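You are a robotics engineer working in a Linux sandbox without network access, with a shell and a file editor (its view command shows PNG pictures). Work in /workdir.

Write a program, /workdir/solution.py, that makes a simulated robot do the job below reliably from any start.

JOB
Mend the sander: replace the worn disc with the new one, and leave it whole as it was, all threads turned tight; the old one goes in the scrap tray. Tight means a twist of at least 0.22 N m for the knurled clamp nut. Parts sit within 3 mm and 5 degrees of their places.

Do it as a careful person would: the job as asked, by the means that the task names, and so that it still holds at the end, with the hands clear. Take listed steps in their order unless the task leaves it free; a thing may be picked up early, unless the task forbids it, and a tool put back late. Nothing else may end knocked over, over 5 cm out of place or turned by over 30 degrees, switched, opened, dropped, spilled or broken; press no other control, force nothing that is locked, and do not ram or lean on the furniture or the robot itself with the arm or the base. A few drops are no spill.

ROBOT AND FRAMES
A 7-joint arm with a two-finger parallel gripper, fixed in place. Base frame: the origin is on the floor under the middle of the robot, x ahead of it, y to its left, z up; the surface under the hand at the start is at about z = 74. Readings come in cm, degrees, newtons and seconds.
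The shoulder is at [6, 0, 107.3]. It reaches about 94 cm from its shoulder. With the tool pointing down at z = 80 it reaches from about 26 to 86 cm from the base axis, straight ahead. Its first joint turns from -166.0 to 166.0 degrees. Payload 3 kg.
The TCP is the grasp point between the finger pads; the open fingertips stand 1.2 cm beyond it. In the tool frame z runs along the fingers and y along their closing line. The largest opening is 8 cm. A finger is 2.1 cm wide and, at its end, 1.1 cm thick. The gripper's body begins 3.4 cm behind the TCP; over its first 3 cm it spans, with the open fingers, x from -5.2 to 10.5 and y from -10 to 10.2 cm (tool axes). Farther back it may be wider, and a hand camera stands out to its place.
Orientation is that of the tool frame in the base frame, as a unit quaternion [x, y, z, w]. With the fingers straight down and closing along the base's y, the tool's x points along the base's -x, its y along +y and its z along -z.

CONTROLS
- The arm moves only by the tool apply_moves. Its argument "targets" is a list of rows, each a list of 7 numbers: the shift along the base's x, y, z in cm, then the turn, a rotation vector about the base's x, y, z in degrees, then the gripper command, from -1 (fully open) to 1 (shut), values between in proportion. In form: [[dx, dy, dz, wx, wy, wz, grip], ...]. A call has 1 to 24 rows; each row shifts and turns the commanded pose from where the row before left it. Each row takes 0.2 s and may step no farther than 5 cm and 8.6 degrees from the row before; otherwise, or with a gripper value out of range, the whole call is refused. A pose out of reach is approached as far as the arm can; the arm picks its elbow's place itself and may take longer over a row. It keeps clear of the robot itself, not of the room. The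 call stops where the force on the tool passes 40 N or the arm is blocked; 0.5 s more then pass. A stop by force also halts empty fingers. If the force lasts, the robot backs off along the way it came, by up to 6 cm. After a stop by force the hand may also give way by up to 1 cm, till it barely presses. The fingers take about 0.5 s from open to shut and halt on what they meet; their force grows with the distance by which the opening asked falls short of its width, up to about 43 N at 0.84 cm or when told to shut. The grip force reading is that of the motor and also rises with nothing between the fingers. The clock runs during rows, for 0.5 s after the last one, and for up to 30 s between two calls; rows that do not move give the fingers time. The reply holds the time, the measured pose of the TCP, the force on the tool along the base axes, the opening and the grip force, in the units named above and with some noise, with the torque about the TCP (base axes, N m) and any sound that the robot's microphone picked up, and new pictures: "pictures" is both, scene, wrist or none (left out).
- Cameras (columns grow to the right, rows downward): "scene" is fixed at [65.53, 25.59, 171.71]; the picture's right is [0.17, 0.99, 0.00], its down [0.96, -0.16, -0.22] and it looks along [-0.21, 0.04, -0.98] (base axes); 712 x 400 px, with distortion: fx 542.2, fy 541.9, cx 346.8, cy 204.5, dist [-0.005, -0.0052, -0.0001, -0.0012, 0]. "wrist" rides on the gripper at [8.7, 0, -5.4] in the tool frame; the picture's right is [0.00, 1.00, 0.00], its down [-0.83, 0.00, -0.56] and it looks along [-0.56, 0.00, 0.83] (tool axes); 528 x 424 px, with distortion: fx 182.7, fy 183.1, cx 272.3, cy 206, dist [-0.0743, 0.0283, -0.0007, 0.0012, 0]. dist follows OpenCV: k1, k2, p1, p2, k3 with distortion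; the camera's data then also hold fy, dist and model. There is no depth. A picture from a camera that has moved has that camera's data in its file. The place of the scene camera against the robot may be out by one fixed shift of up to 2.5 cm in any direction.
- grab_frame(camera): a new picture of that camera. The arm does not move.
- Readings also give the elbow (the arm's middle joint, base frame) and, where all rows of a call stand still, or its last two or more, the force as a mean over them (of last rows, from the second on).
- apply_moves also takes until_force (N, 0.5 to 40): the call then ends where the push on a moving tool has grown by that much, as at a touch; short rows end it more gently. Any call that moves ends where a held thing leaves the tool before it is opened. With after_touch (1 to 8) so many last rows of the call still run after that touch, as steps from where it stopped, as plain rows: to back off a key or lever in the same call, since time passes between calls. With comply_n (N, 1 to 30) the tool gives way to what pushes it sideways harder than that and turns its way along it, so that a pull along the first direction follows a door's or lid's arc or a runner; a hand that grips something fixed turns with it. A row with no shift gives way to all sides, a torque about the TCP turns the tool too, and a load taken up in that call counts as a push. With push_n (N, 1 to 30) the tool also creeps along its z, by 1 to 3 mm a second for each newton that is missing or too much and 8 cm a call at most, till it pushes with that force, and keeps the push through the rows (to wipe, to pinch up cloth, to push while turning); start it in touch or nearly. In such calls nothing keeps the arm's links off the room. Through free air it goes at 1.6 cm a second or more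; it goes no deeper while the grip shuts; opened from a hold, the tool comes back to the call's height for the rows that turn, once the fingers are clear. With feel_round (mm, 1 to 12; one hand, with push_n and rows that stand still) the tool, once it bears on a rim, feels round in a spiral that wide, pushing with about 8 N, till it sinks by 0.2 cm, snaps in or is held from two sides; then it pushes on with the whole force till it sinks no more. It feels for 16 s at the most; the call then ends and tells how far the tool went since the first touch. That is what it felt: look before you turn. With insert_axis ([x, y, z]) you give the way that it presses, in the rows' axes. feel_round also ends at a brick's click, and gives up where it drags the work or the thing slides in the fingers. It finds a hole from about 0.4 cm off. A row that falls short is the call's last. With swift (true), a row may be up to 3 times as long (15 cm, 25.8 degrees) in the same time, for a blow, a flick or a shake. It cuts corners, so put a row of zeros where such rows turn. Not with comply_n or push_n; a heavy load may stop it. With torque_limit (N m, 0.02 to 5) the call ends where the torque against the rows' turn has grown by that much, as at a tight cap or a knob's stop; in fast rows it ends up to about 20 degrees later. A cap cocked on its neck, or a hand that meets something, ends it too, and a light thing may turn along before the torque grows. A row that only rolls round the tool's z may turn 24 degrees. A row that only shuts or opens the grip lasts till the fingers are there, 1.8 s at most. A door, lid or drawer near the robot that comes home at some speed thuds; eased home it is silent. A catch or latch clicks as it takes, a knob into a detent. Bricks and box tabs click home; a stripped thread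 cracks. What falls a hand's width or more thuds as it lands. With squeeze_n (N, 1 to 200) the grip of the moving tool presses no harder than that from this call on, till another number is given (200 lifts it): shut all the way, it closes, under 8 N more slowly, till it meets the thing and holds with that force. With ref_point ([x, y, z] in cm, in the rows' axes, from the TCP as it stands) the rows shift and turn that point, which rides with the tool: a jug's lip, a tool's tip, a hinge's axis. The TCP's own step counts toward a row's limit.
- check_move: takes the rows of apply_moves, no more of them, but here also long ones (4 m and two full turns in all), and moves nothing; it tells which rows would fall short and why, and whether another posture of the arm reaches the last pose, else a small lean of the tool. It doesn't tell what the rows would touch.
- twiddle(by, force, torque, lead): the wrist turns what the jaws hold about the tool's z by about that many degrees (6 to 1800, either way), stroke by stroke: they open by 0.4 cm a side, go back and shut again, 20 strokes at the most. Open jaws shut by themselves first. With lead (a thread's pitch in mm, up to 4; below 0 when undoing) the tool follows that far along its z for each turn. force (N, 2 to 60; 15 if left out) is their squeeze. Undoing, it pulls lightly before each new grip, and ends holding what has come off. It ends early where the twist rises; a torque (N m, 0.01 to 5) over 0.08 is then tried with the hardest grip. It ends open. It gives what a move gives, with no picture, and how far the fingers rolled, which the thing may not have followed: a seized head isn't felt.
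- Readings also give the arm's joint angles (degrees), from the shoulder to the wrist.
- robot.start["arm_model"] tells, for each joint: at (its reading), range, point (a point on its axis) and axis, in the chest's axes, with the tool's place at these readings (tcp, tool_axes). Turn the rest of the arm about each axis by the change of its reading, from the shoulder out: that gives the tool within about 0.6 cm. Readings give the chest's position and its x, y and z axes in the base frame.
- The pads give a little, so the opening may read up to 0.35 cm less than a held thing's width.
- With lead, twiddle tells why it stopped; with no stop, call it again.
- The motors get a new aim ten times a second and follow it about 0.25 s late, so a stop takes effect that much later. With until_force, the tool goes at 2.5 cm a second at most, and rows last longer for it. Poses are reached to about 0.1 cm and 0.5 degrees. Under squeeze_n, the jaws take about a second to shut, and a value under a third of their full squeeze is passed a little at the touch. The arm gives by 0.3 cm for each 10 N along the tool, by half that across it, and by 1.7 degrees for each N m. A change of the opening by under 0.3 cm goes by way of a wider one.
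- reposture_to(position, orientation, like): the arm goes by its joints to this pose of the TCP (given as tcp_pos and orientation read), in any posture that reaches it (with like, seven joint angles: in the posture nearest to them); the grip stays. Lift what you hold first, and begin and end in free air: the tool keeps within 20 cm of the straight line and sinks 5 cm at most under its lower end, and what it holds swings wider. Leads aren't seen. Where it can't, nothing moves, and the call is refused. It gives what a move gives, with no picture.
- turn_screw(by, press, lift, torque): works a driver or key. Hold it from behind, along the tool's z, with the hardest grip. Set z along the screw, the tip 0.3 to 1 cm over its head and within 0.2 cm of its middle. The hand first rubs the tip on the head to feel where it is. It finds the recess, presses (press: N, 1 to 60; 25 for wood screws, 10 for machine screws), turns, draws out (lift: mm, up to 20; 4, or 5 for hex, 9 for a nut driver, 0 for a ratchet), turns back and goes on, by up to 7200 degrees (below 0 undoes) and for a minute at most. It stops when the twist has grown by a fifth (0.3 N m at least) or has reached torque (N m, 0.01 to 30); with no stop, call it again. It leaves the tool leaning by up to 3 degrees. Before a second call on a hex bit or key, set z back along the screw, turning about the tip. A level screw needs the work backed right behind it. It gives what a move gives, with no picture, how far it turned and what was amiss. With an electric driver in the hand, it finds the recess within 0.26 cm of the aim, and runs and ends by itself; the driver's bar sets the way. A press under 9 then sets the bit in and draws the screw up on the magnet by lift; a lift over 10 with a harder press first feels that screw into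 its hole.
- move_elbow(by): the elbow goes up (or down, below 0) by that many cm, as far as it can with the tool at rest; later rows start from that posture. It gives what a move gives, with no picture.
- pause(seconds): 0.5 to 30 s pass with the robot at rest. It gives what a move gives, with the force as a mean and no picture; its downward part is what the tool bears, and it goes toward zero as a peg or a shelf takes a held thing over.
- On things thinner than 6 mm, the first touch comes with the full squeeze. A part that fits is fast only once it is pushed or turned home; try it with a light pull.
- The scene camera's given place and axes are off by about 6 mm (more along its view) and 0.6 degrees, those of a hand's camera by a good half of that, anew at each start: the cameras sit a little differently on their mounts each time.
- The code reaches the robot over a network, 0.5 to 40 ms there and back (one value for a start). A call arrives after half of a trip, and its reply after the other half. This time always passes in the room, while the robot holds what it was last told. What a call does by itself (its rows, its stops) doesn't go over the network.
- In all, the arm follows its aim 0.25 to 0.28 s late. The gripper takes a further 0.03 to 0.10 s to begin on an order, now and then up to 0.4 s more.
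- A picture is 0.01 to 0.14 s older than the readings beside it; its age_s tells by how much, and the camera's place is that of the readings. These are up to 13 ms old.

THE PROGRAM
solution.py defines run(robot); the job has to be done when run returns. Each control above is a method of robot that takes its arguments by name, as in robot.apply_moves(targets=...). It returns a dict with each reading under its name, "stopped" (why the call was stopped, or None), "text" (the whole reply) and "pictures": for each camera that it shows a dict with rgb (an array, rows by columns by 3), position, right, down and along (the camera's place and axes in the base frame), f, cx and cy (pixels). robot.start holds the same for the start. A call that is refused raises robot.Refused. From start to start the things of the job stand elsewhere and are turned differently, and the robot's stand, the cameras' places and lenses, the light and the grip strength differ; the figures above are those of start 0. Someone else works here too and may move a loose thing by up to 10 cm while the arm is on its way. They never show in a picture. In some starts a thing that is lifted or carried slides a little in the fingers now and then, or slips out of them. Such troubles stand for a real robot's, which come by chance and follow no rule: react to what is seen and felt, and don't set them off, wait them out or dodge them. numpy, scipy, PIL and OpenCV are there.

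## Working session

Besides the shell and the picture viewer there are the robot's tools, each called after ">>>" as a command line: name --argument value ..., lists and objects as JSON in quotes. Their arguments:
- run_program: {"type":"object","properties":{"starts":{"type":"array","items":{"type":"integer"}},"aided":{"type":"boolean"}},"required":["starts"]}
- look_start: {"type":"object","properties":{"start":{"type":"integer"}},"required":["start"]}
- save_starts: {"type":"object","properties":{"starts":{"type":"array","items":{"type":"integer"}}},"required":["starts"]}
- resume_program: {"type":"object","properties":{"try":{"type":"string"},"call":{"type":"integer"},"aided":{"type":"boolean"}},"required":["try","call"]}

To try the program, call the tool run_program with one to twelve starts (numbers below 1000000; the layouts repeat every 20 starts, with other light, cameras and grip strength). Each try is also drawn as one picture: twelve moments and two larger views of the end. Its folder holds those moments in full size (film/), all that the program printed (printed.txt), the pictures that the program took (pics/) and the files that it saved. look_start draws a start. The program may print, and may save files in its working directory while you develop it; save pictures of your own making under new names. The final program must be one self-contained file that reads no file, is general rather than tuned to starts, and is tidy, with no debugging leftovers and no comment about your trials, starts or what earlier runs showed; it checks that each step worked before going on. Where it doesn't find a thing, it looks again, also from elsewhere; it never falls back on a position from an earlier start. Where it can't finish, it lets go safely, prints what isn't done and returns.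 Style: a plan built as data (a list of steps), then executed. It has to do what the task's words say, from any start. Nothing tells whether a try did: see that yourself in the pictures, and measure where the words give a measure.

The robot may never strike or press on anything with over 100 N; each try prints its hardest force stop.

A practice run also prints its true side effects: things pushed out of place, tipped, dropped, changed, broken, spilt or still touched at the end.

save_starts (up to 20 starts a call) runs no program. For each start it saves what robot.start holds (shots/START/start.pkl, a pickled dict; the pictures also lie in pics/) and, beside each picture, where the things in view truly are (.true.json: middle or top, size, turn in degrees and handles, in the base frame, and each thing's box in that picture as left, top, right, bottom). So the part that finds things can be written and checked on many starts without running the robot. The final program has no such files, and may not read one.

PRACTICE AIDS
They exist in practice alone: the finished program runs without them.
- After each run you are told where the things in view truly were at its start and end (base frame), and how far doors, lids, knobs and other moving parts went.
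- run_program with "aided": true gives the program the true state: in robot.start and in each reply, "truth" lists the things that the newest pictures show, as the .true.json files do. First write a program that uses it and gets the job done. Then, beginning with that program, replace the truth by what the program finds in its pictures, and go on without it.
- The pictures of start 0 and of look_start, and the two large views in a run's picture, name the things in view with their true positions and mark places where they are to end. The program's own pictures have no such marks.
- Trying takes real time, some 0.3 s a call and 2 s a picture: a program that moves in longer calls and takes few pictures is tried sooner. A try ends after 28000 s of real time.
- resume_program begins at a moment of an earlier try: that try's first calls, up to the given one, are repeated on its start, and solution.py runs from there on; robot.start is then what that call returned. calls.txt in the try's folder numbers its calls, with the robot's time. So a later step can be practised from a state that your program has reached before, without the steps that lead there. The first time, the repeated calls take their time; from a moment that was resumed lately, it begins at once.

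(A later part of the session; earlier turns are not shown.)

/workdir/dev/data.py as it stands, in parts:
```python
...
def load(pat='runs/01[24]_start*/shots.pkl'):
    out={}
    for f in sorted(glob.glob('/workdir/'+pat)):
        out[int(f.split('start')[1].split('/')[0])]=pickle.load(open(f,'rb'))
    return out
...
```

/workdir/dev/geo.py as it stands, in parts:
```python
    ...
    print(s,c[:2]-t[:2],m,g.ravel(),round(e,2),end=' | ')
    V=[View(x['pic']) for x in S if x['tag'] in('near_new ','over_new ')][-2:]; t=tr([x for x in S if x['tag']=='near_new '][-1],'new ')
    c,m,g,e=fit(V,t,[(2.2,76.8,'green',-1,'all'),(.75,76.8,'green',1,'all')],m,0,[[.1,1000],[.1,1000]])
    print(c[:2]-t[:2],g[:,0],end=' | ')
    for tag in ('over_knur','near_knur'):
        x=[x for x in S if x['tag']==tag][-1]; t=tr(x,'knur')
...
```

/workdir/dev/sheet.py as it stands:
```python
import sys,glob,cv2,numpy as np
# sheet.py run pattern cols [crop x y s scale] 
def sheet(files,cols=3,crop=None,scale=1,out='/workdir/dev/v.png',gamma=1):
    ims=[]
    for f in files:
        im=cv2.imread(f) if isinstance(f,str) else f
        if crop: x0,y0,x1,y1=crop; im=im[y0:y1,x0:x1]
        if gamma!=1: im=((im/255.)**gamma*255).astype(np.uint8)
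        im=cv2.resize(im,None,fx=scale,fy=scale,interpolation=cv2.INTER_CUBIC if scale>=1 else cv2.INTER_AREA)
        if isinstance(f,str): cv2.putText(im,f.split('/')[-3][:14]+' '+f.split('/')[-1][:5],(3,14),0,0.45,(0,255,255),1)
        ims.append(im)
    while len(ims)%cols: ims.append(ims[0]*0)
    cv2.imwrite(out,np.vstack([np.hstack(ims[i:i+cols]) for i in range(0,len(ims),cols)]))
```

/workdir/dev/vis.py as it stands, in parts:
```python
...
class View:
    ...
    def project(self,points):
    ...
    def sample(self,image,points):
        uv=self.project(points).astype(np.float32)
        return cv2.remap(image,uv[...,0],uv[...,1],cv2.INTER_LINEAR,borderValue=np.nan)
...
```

View /workdir/dev/v.png

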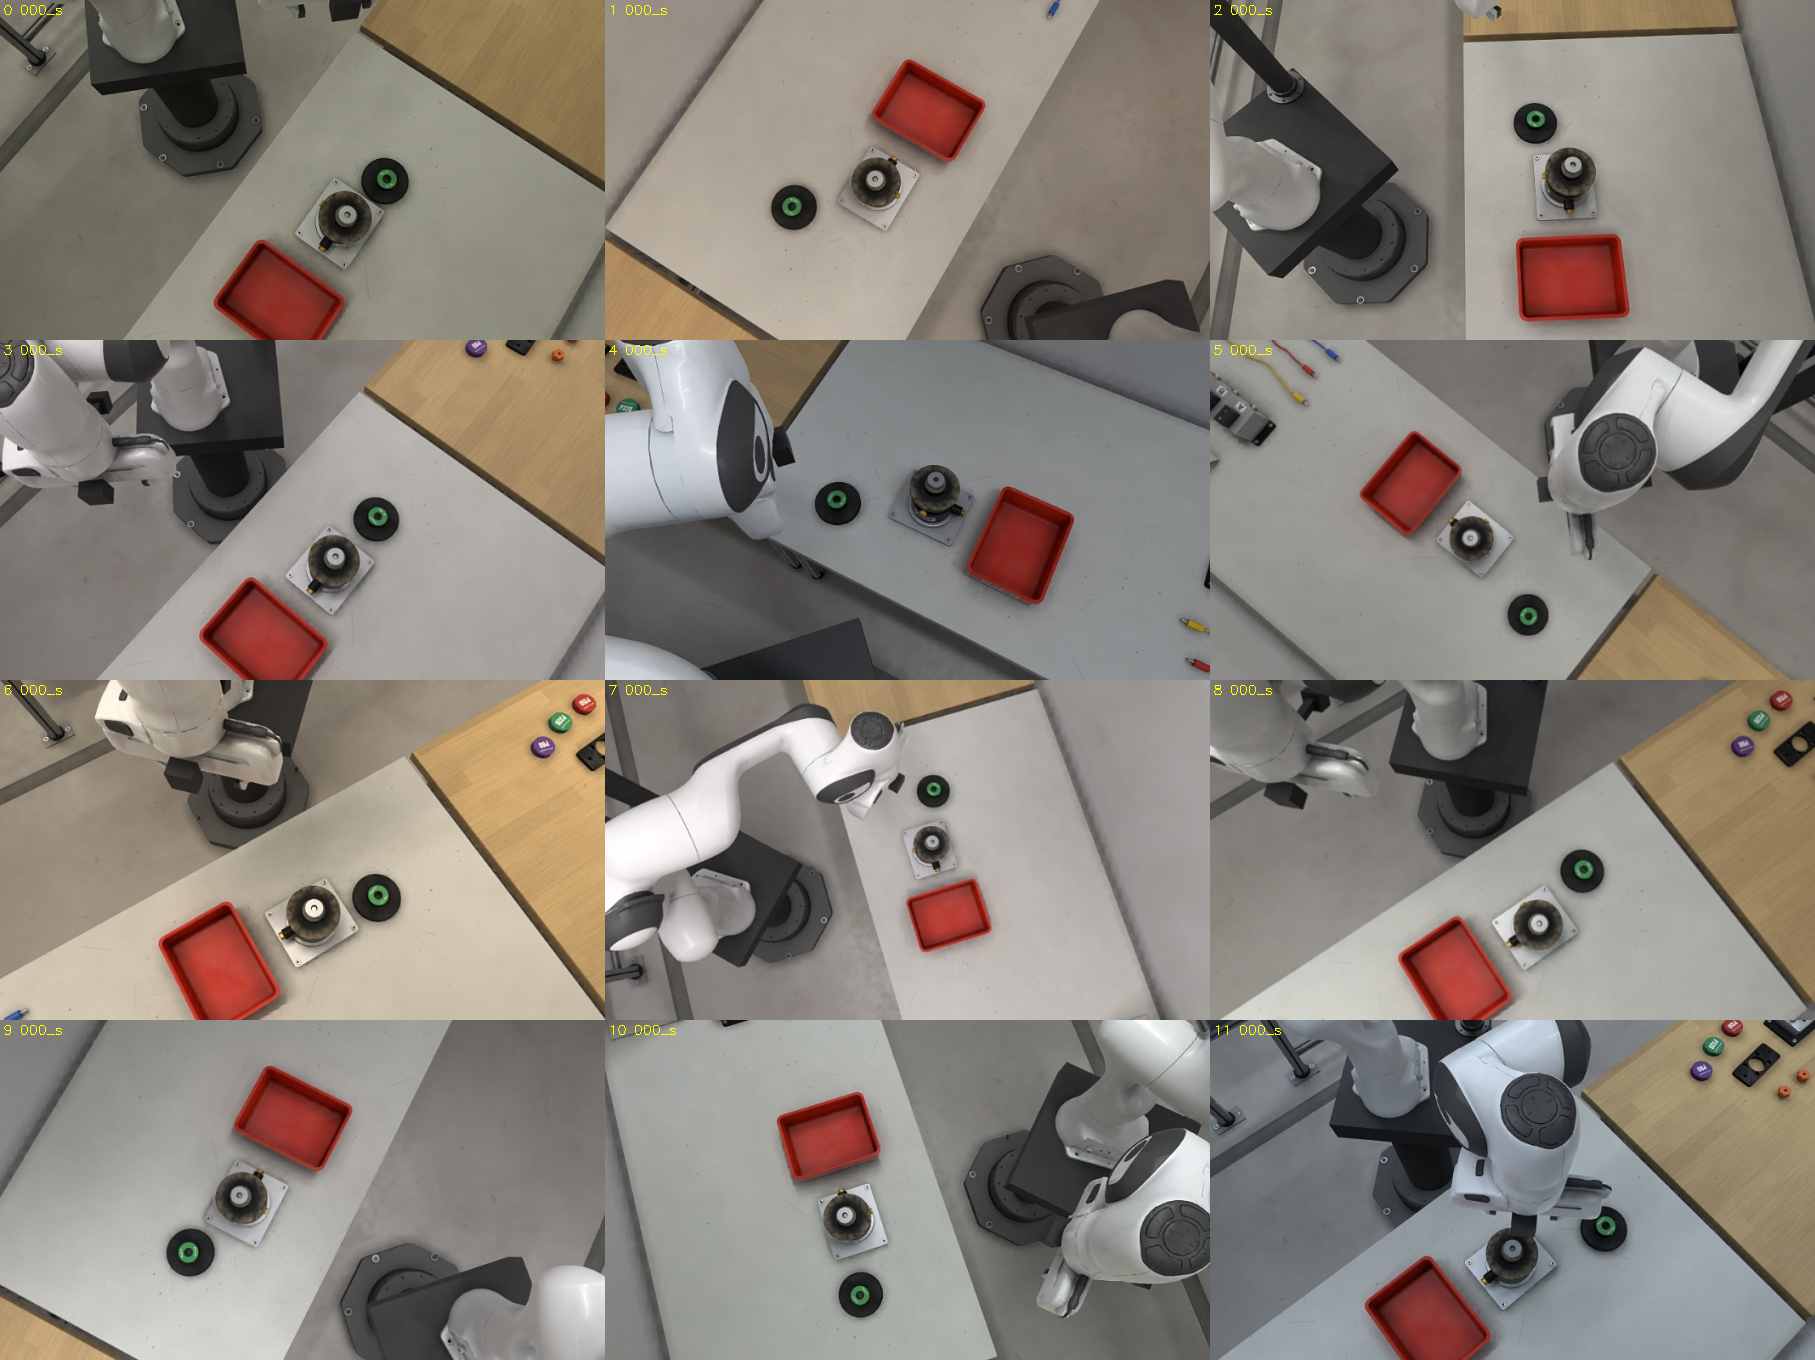

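View /workdir/dev/v2.png

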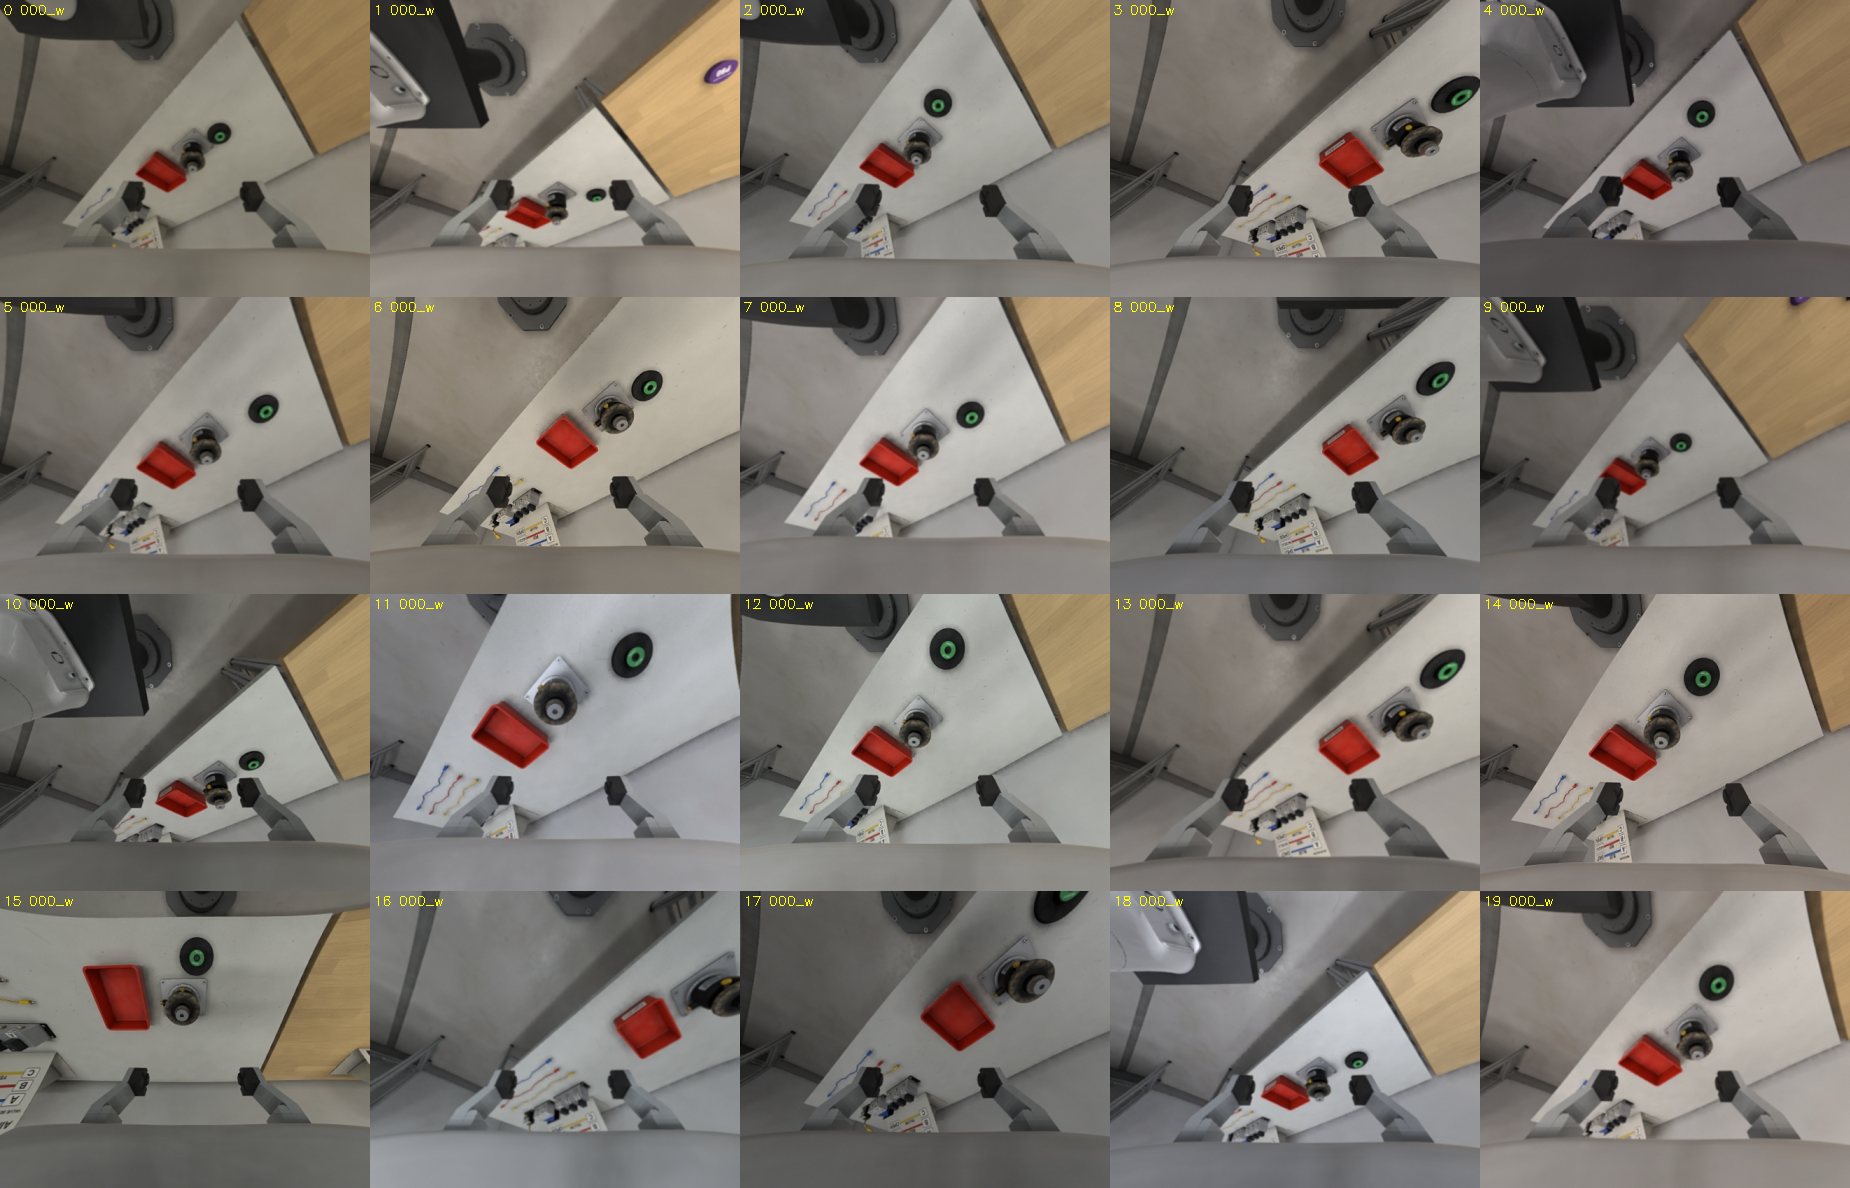

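```bash
cd /workdir; cat > /tmp/a.py <<'E'
import sys; sys.path.insert(0,'/workdir/dev')
from sheet import sheet; from data import *; from vis import *
D=load()
def crop(sh,p,half=8,size=330):
    v=View(sh['pic']); uv=v.project(np.array(p,float)); s=half*sh['pic']['f']/np.linalg.norm(v.origin-p)
    M=np.array([[size/2/s,0,size/2-uv[0]*size/2/s],[0,size/2/s,size/2-uv[1]*size/2/s]])
    im=cv2.warpAffine(sh['pic']['rgb'][...,::-1].copy(),M,(size,size),flags=cv2.INTER_CUBIC)
    im=((im/255.)**.7*255).astype(np.uint8)
    cv2.putText(im,sh['tag'],(3,14),0,.5,(0,255,255),1); return im
ims=[]
for s in (9,11):
    for sh in D[s]:
        if sh['tag'] in('lost','bare'):
            p=tr(sh,'worn')
            if p is not None: ims.append(crop(sh,p,12))
for s in (2,4,7):
    for sh in D[s]:
        if sh['tag'] in('over_knur','near_knur','left_knur'): ims.append(crop(sh,tr(sh,'knur'),4))
for sh in D[2]:
    if sh['tag'] in('survey','over_new ') and sh['cam']=='wrist': ims.append(crop(sh,tr(sh,'worn' if sh['tag']=='survey' else 'new '),12))
sheet(ims,cols=5)
E
python /tmp/a.py
```

```text
(no output)
```

View /workdir/dev/v.png

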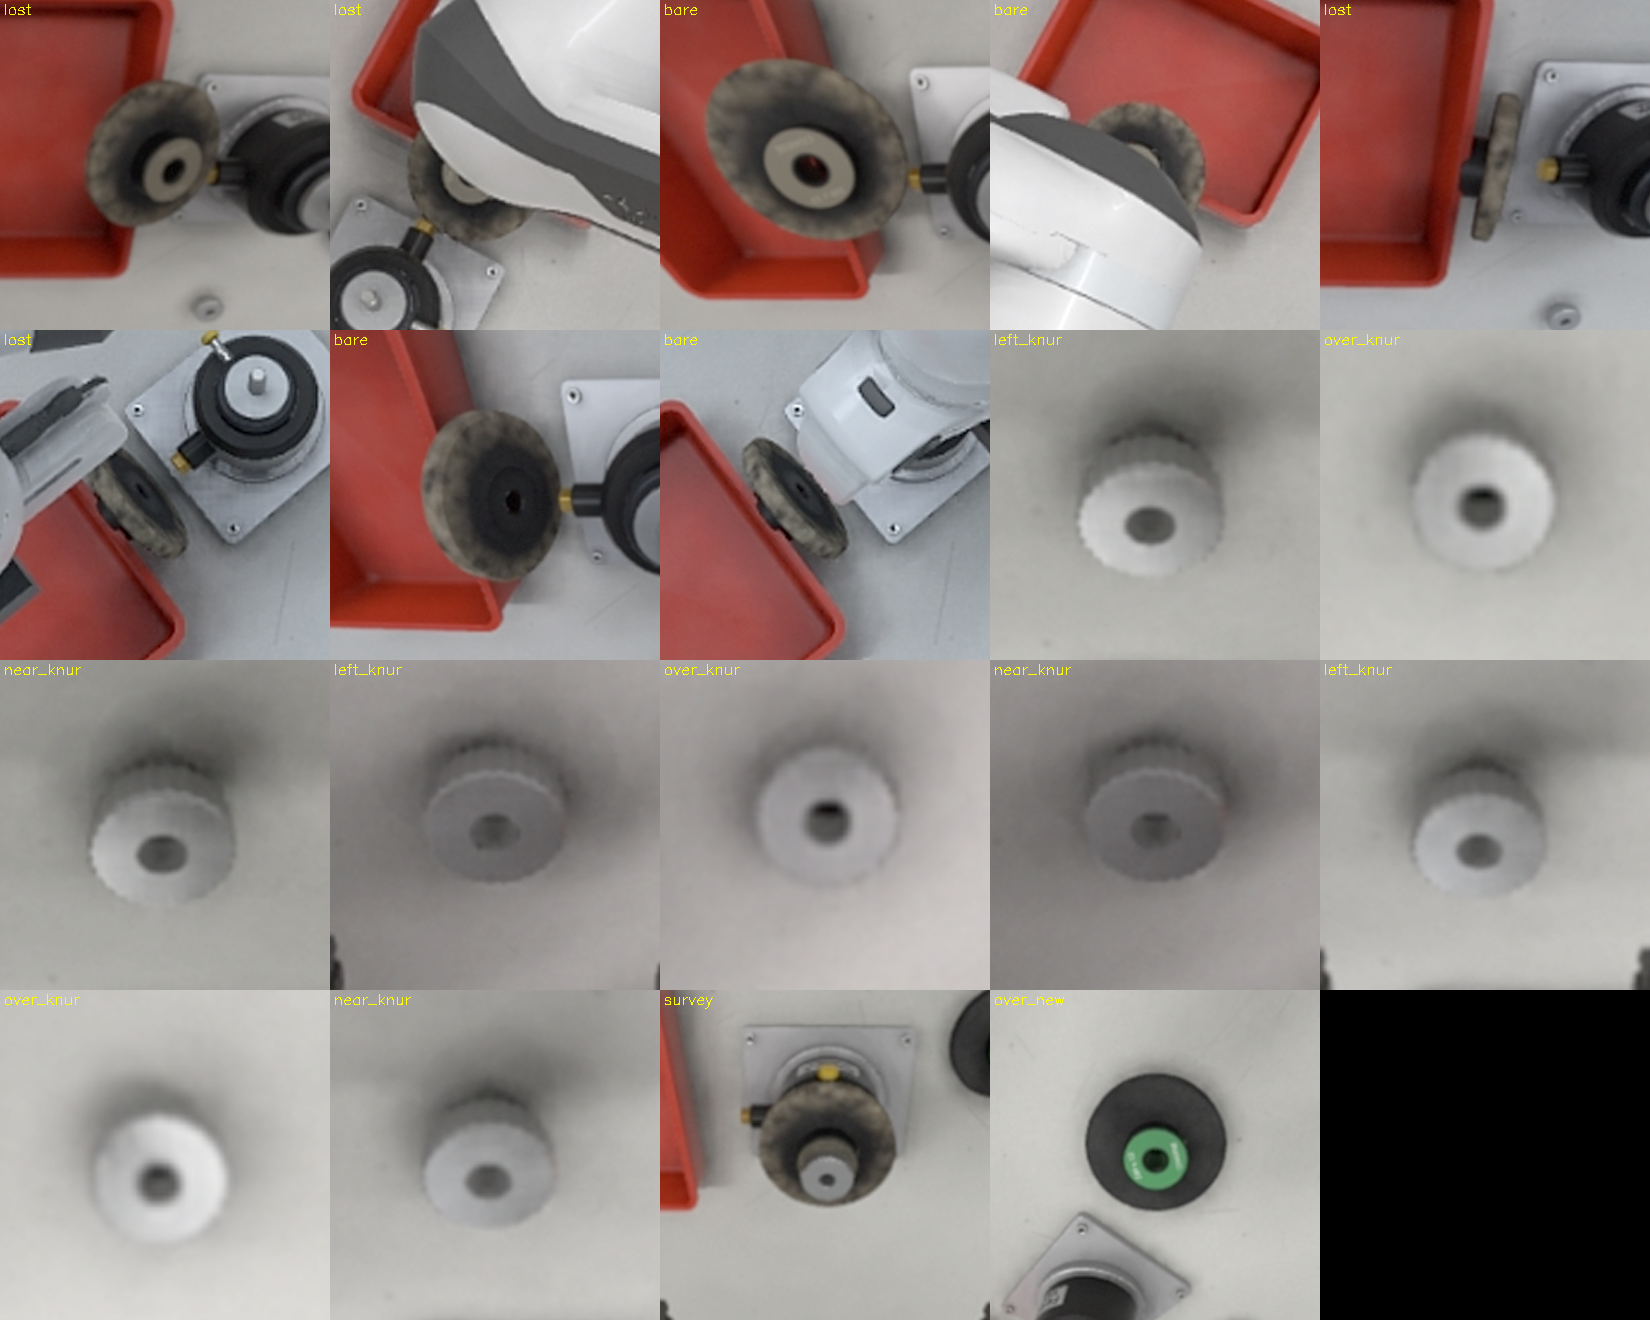

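```bash
cd /workdir; cat > /tmp/a.py <<'E'
import sys; sys.path.insert(0,'/workdir/dev')
from sheet import sheet; from data import *; from vis import *
np.set_printoptions(precision=2,suppress=True,linewidth=200)
D=load()
def feats(rgb):
    rgb=rgb.astype(np.float32); p=rgb[::4,::4].reshape(-1,3); p=p[np.ptp(p,axis=1)<.22*p.max(1)]; p=p[p.sum(1)>=np.median(p.sum(1))]
    r,g,b=np.moveaxis(rgb/np.median(p,axis=0),2,0); l=(r+g+b)/3
    return np.dstack([l,(r-g)/(l+.1),(g-b)/(l+.1)]).astype(np.float32)
a=np.linspace(0,2*np.pi,24,endpoint=False); U=np.c_[np.cos(a),np.sin(a),0*a]
out={}
for s,S in D.items():
  for sh in S:
    if sh['tag'] not in('survey','over_new ') : continue
    v=View(sh['pic']); F=feats(sh['pic']['rgb'][:240] if sh['cam']=='wrist' else sh['pic']['rgb'])
    if sh['cam']!='wrist': continue
    w=tr(sh,'worn'); n=tr(sh,'new ')
    L=[]
    if sh['tag']=='survey': L=[('nut',w,1.1,88),('w3',w,3,84.6),('w4.4',w,4.4,84.6),('bench',w,12,74)]
    elif n is not None: L=[('label',n,1.5,76.8),('n4',n,4,75.1),('nsh',n,5.8,74.5)]
    for k,c,r,z in L:
        x=v.sample(F,(np.r_[c[:2],z]+r*U)[None])[0]; out.setdefault(k,[]).append(np.nanmedian(x,axis=0))
    t=[t for t in sh['truth'] if t['name'][:4]=='scra']
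    if t and sh['tag']=='survey': out.setdefault('tray',[]).append(np.nanmedian(v.sample(F,(np.array(t[0]['top'])+3*U)[None])[0],axis=0))
for s in (2,3,4,5,7,8,10,12):
  for sh in D[s]:
    if sh['tag']=='no_nut':
        v=View(sh['pic']); F=feats(sh['pic']['rgb'][:240]); w=tr(sh,'worn')
        out.setdefault('olive',[]).append(np.nanmedian(v.sample(F,(np.r_[w[:2],86.2]+1.5*U)[None])[0],axis=0))
for k,x in out.items(): print(k,np.nanmin(x,0),np.nanmedian(x,0),np.nanmax(x,0))
# plan views of the sander at several heights
ims=[]
S=[sh for sh in D[2] if sh['tag'] in('sander','survey') and sh['cam']=='wrist']; w=tr(S[0],'worn')
for tag in ('bare','over_new ','left_knur','left_worn','new_on'):
    sh=[x for x in D[2] if x['tag']==tag and x['cam']=='wrist'][0]; ims.append(((sh['pic']['rgb'][...,::-1]/255.)**.7*255).astype(np.uint8))
ims.append(((S[1]['pic']['rgb'][...,::-1]/255.)**.7*255).astype(np.uint8))
sheet(ims,cols=3)
# triangulate yellow blobs
for s in (2,4,7,10,15):
    S=[sh for sh in D[s] if sh['cam']=='wrist' and sh['tag'] in('survey','bare','over_new ','over_knur','sander','left_worn','left_knur','new_on')]; w=tr(S[0],'worn')
    g=np.mgrid[-9:9:.25,-9:9:.25,76:84:.25].reshape(3,-1).T+np.r_[w[:2],0]; g=g.reshape(72,-1,3); sc=0
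    for sh in S:
        F=feats(sh['pic']['rgb']); y=((F[...,2]>.45)&(F[...,1]<.7)).astype(np.float32); y[250:]=0
        sc=sc+np.nan_to_num(View(sh['pic']).sample(y,g))
    g=g.reshape(-1,3); sc=sc.ravel()
    for i in range(2):
        k=sc>=sc.max()-.5; p=g[sc.argmax()]; k&=np.linalg.norm(g-p,axis=1)<2; p=g[k].mean(0); d=p[:2]-w[:2]
        print(s,sc.max(),'r %.1f az %.0f z %.1f'%(np.linalg.norm(d),np.degrees(np.arctan2(d[1],d[0])),p[2])); sc[np.linalg.norm((g-p)[:,:2],axis=1)<5]=0
E
python /tmp/a.py 2>&1 | grep -v Warn
```

```text
nut [ 0.44 -0.02 -0.03] [ 0.64 -0.01 -0.03] [ 0.66  0.   -0.  ]
w3 [ 0.1  -0.01 -0.02] [ 0.14  0.01 -0.01] [0.18 0.02 0.01]
w4.4 [0.29 0.05 0.05] [0.33 0.06 0.08] [0.36 0.07 0.1 ]
bench [ 0.76 -0.   -0.  ] [0.79 0.   0.  ] [0.9  0.01 0.01]
tray [0.47 1.1  0.07] [0.48 1.16 0.09] [0.5 1.2 0.1]
label [ 0.41 -0.63  0.33] [ 0.52 -0.56  0.43] [ 0.55 -0.44  0.48]
n4 [ 0.15 -0.01 -0.03] [ 0.19  0.   -0.02] [0.2  0.01 0.  ]
nsh [ 0.78 -0.   -0.  ] [ 0.86  0.   -0.  ] [0.91 0.01 0.01]
olive [0.31 0.04 0.1 ] [0.44 0.05 0.11] [0.46 0.06 0.11]
2 5.2734375 r 7.0 az -46 z 78.8
2 4.0 r 5.3 az -137 z 82.2
4 7.0820312 r 7.1 az -45 z 78.2
4 3.0 r 5.4 az -134 z 81.5
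7 3.0 r 4.4 az -134 z 81.5
7 3.0 r 6.3 az -46 z 80.8
10 5.0820312 r 6.4 az -46 z 80.3
10 4.0 r 4.8 az -131 z 82.6
15 7.5283203 r 6.8 az -91 z 77.9
15 6.0 r 4.6 az 178 z 80.6
```

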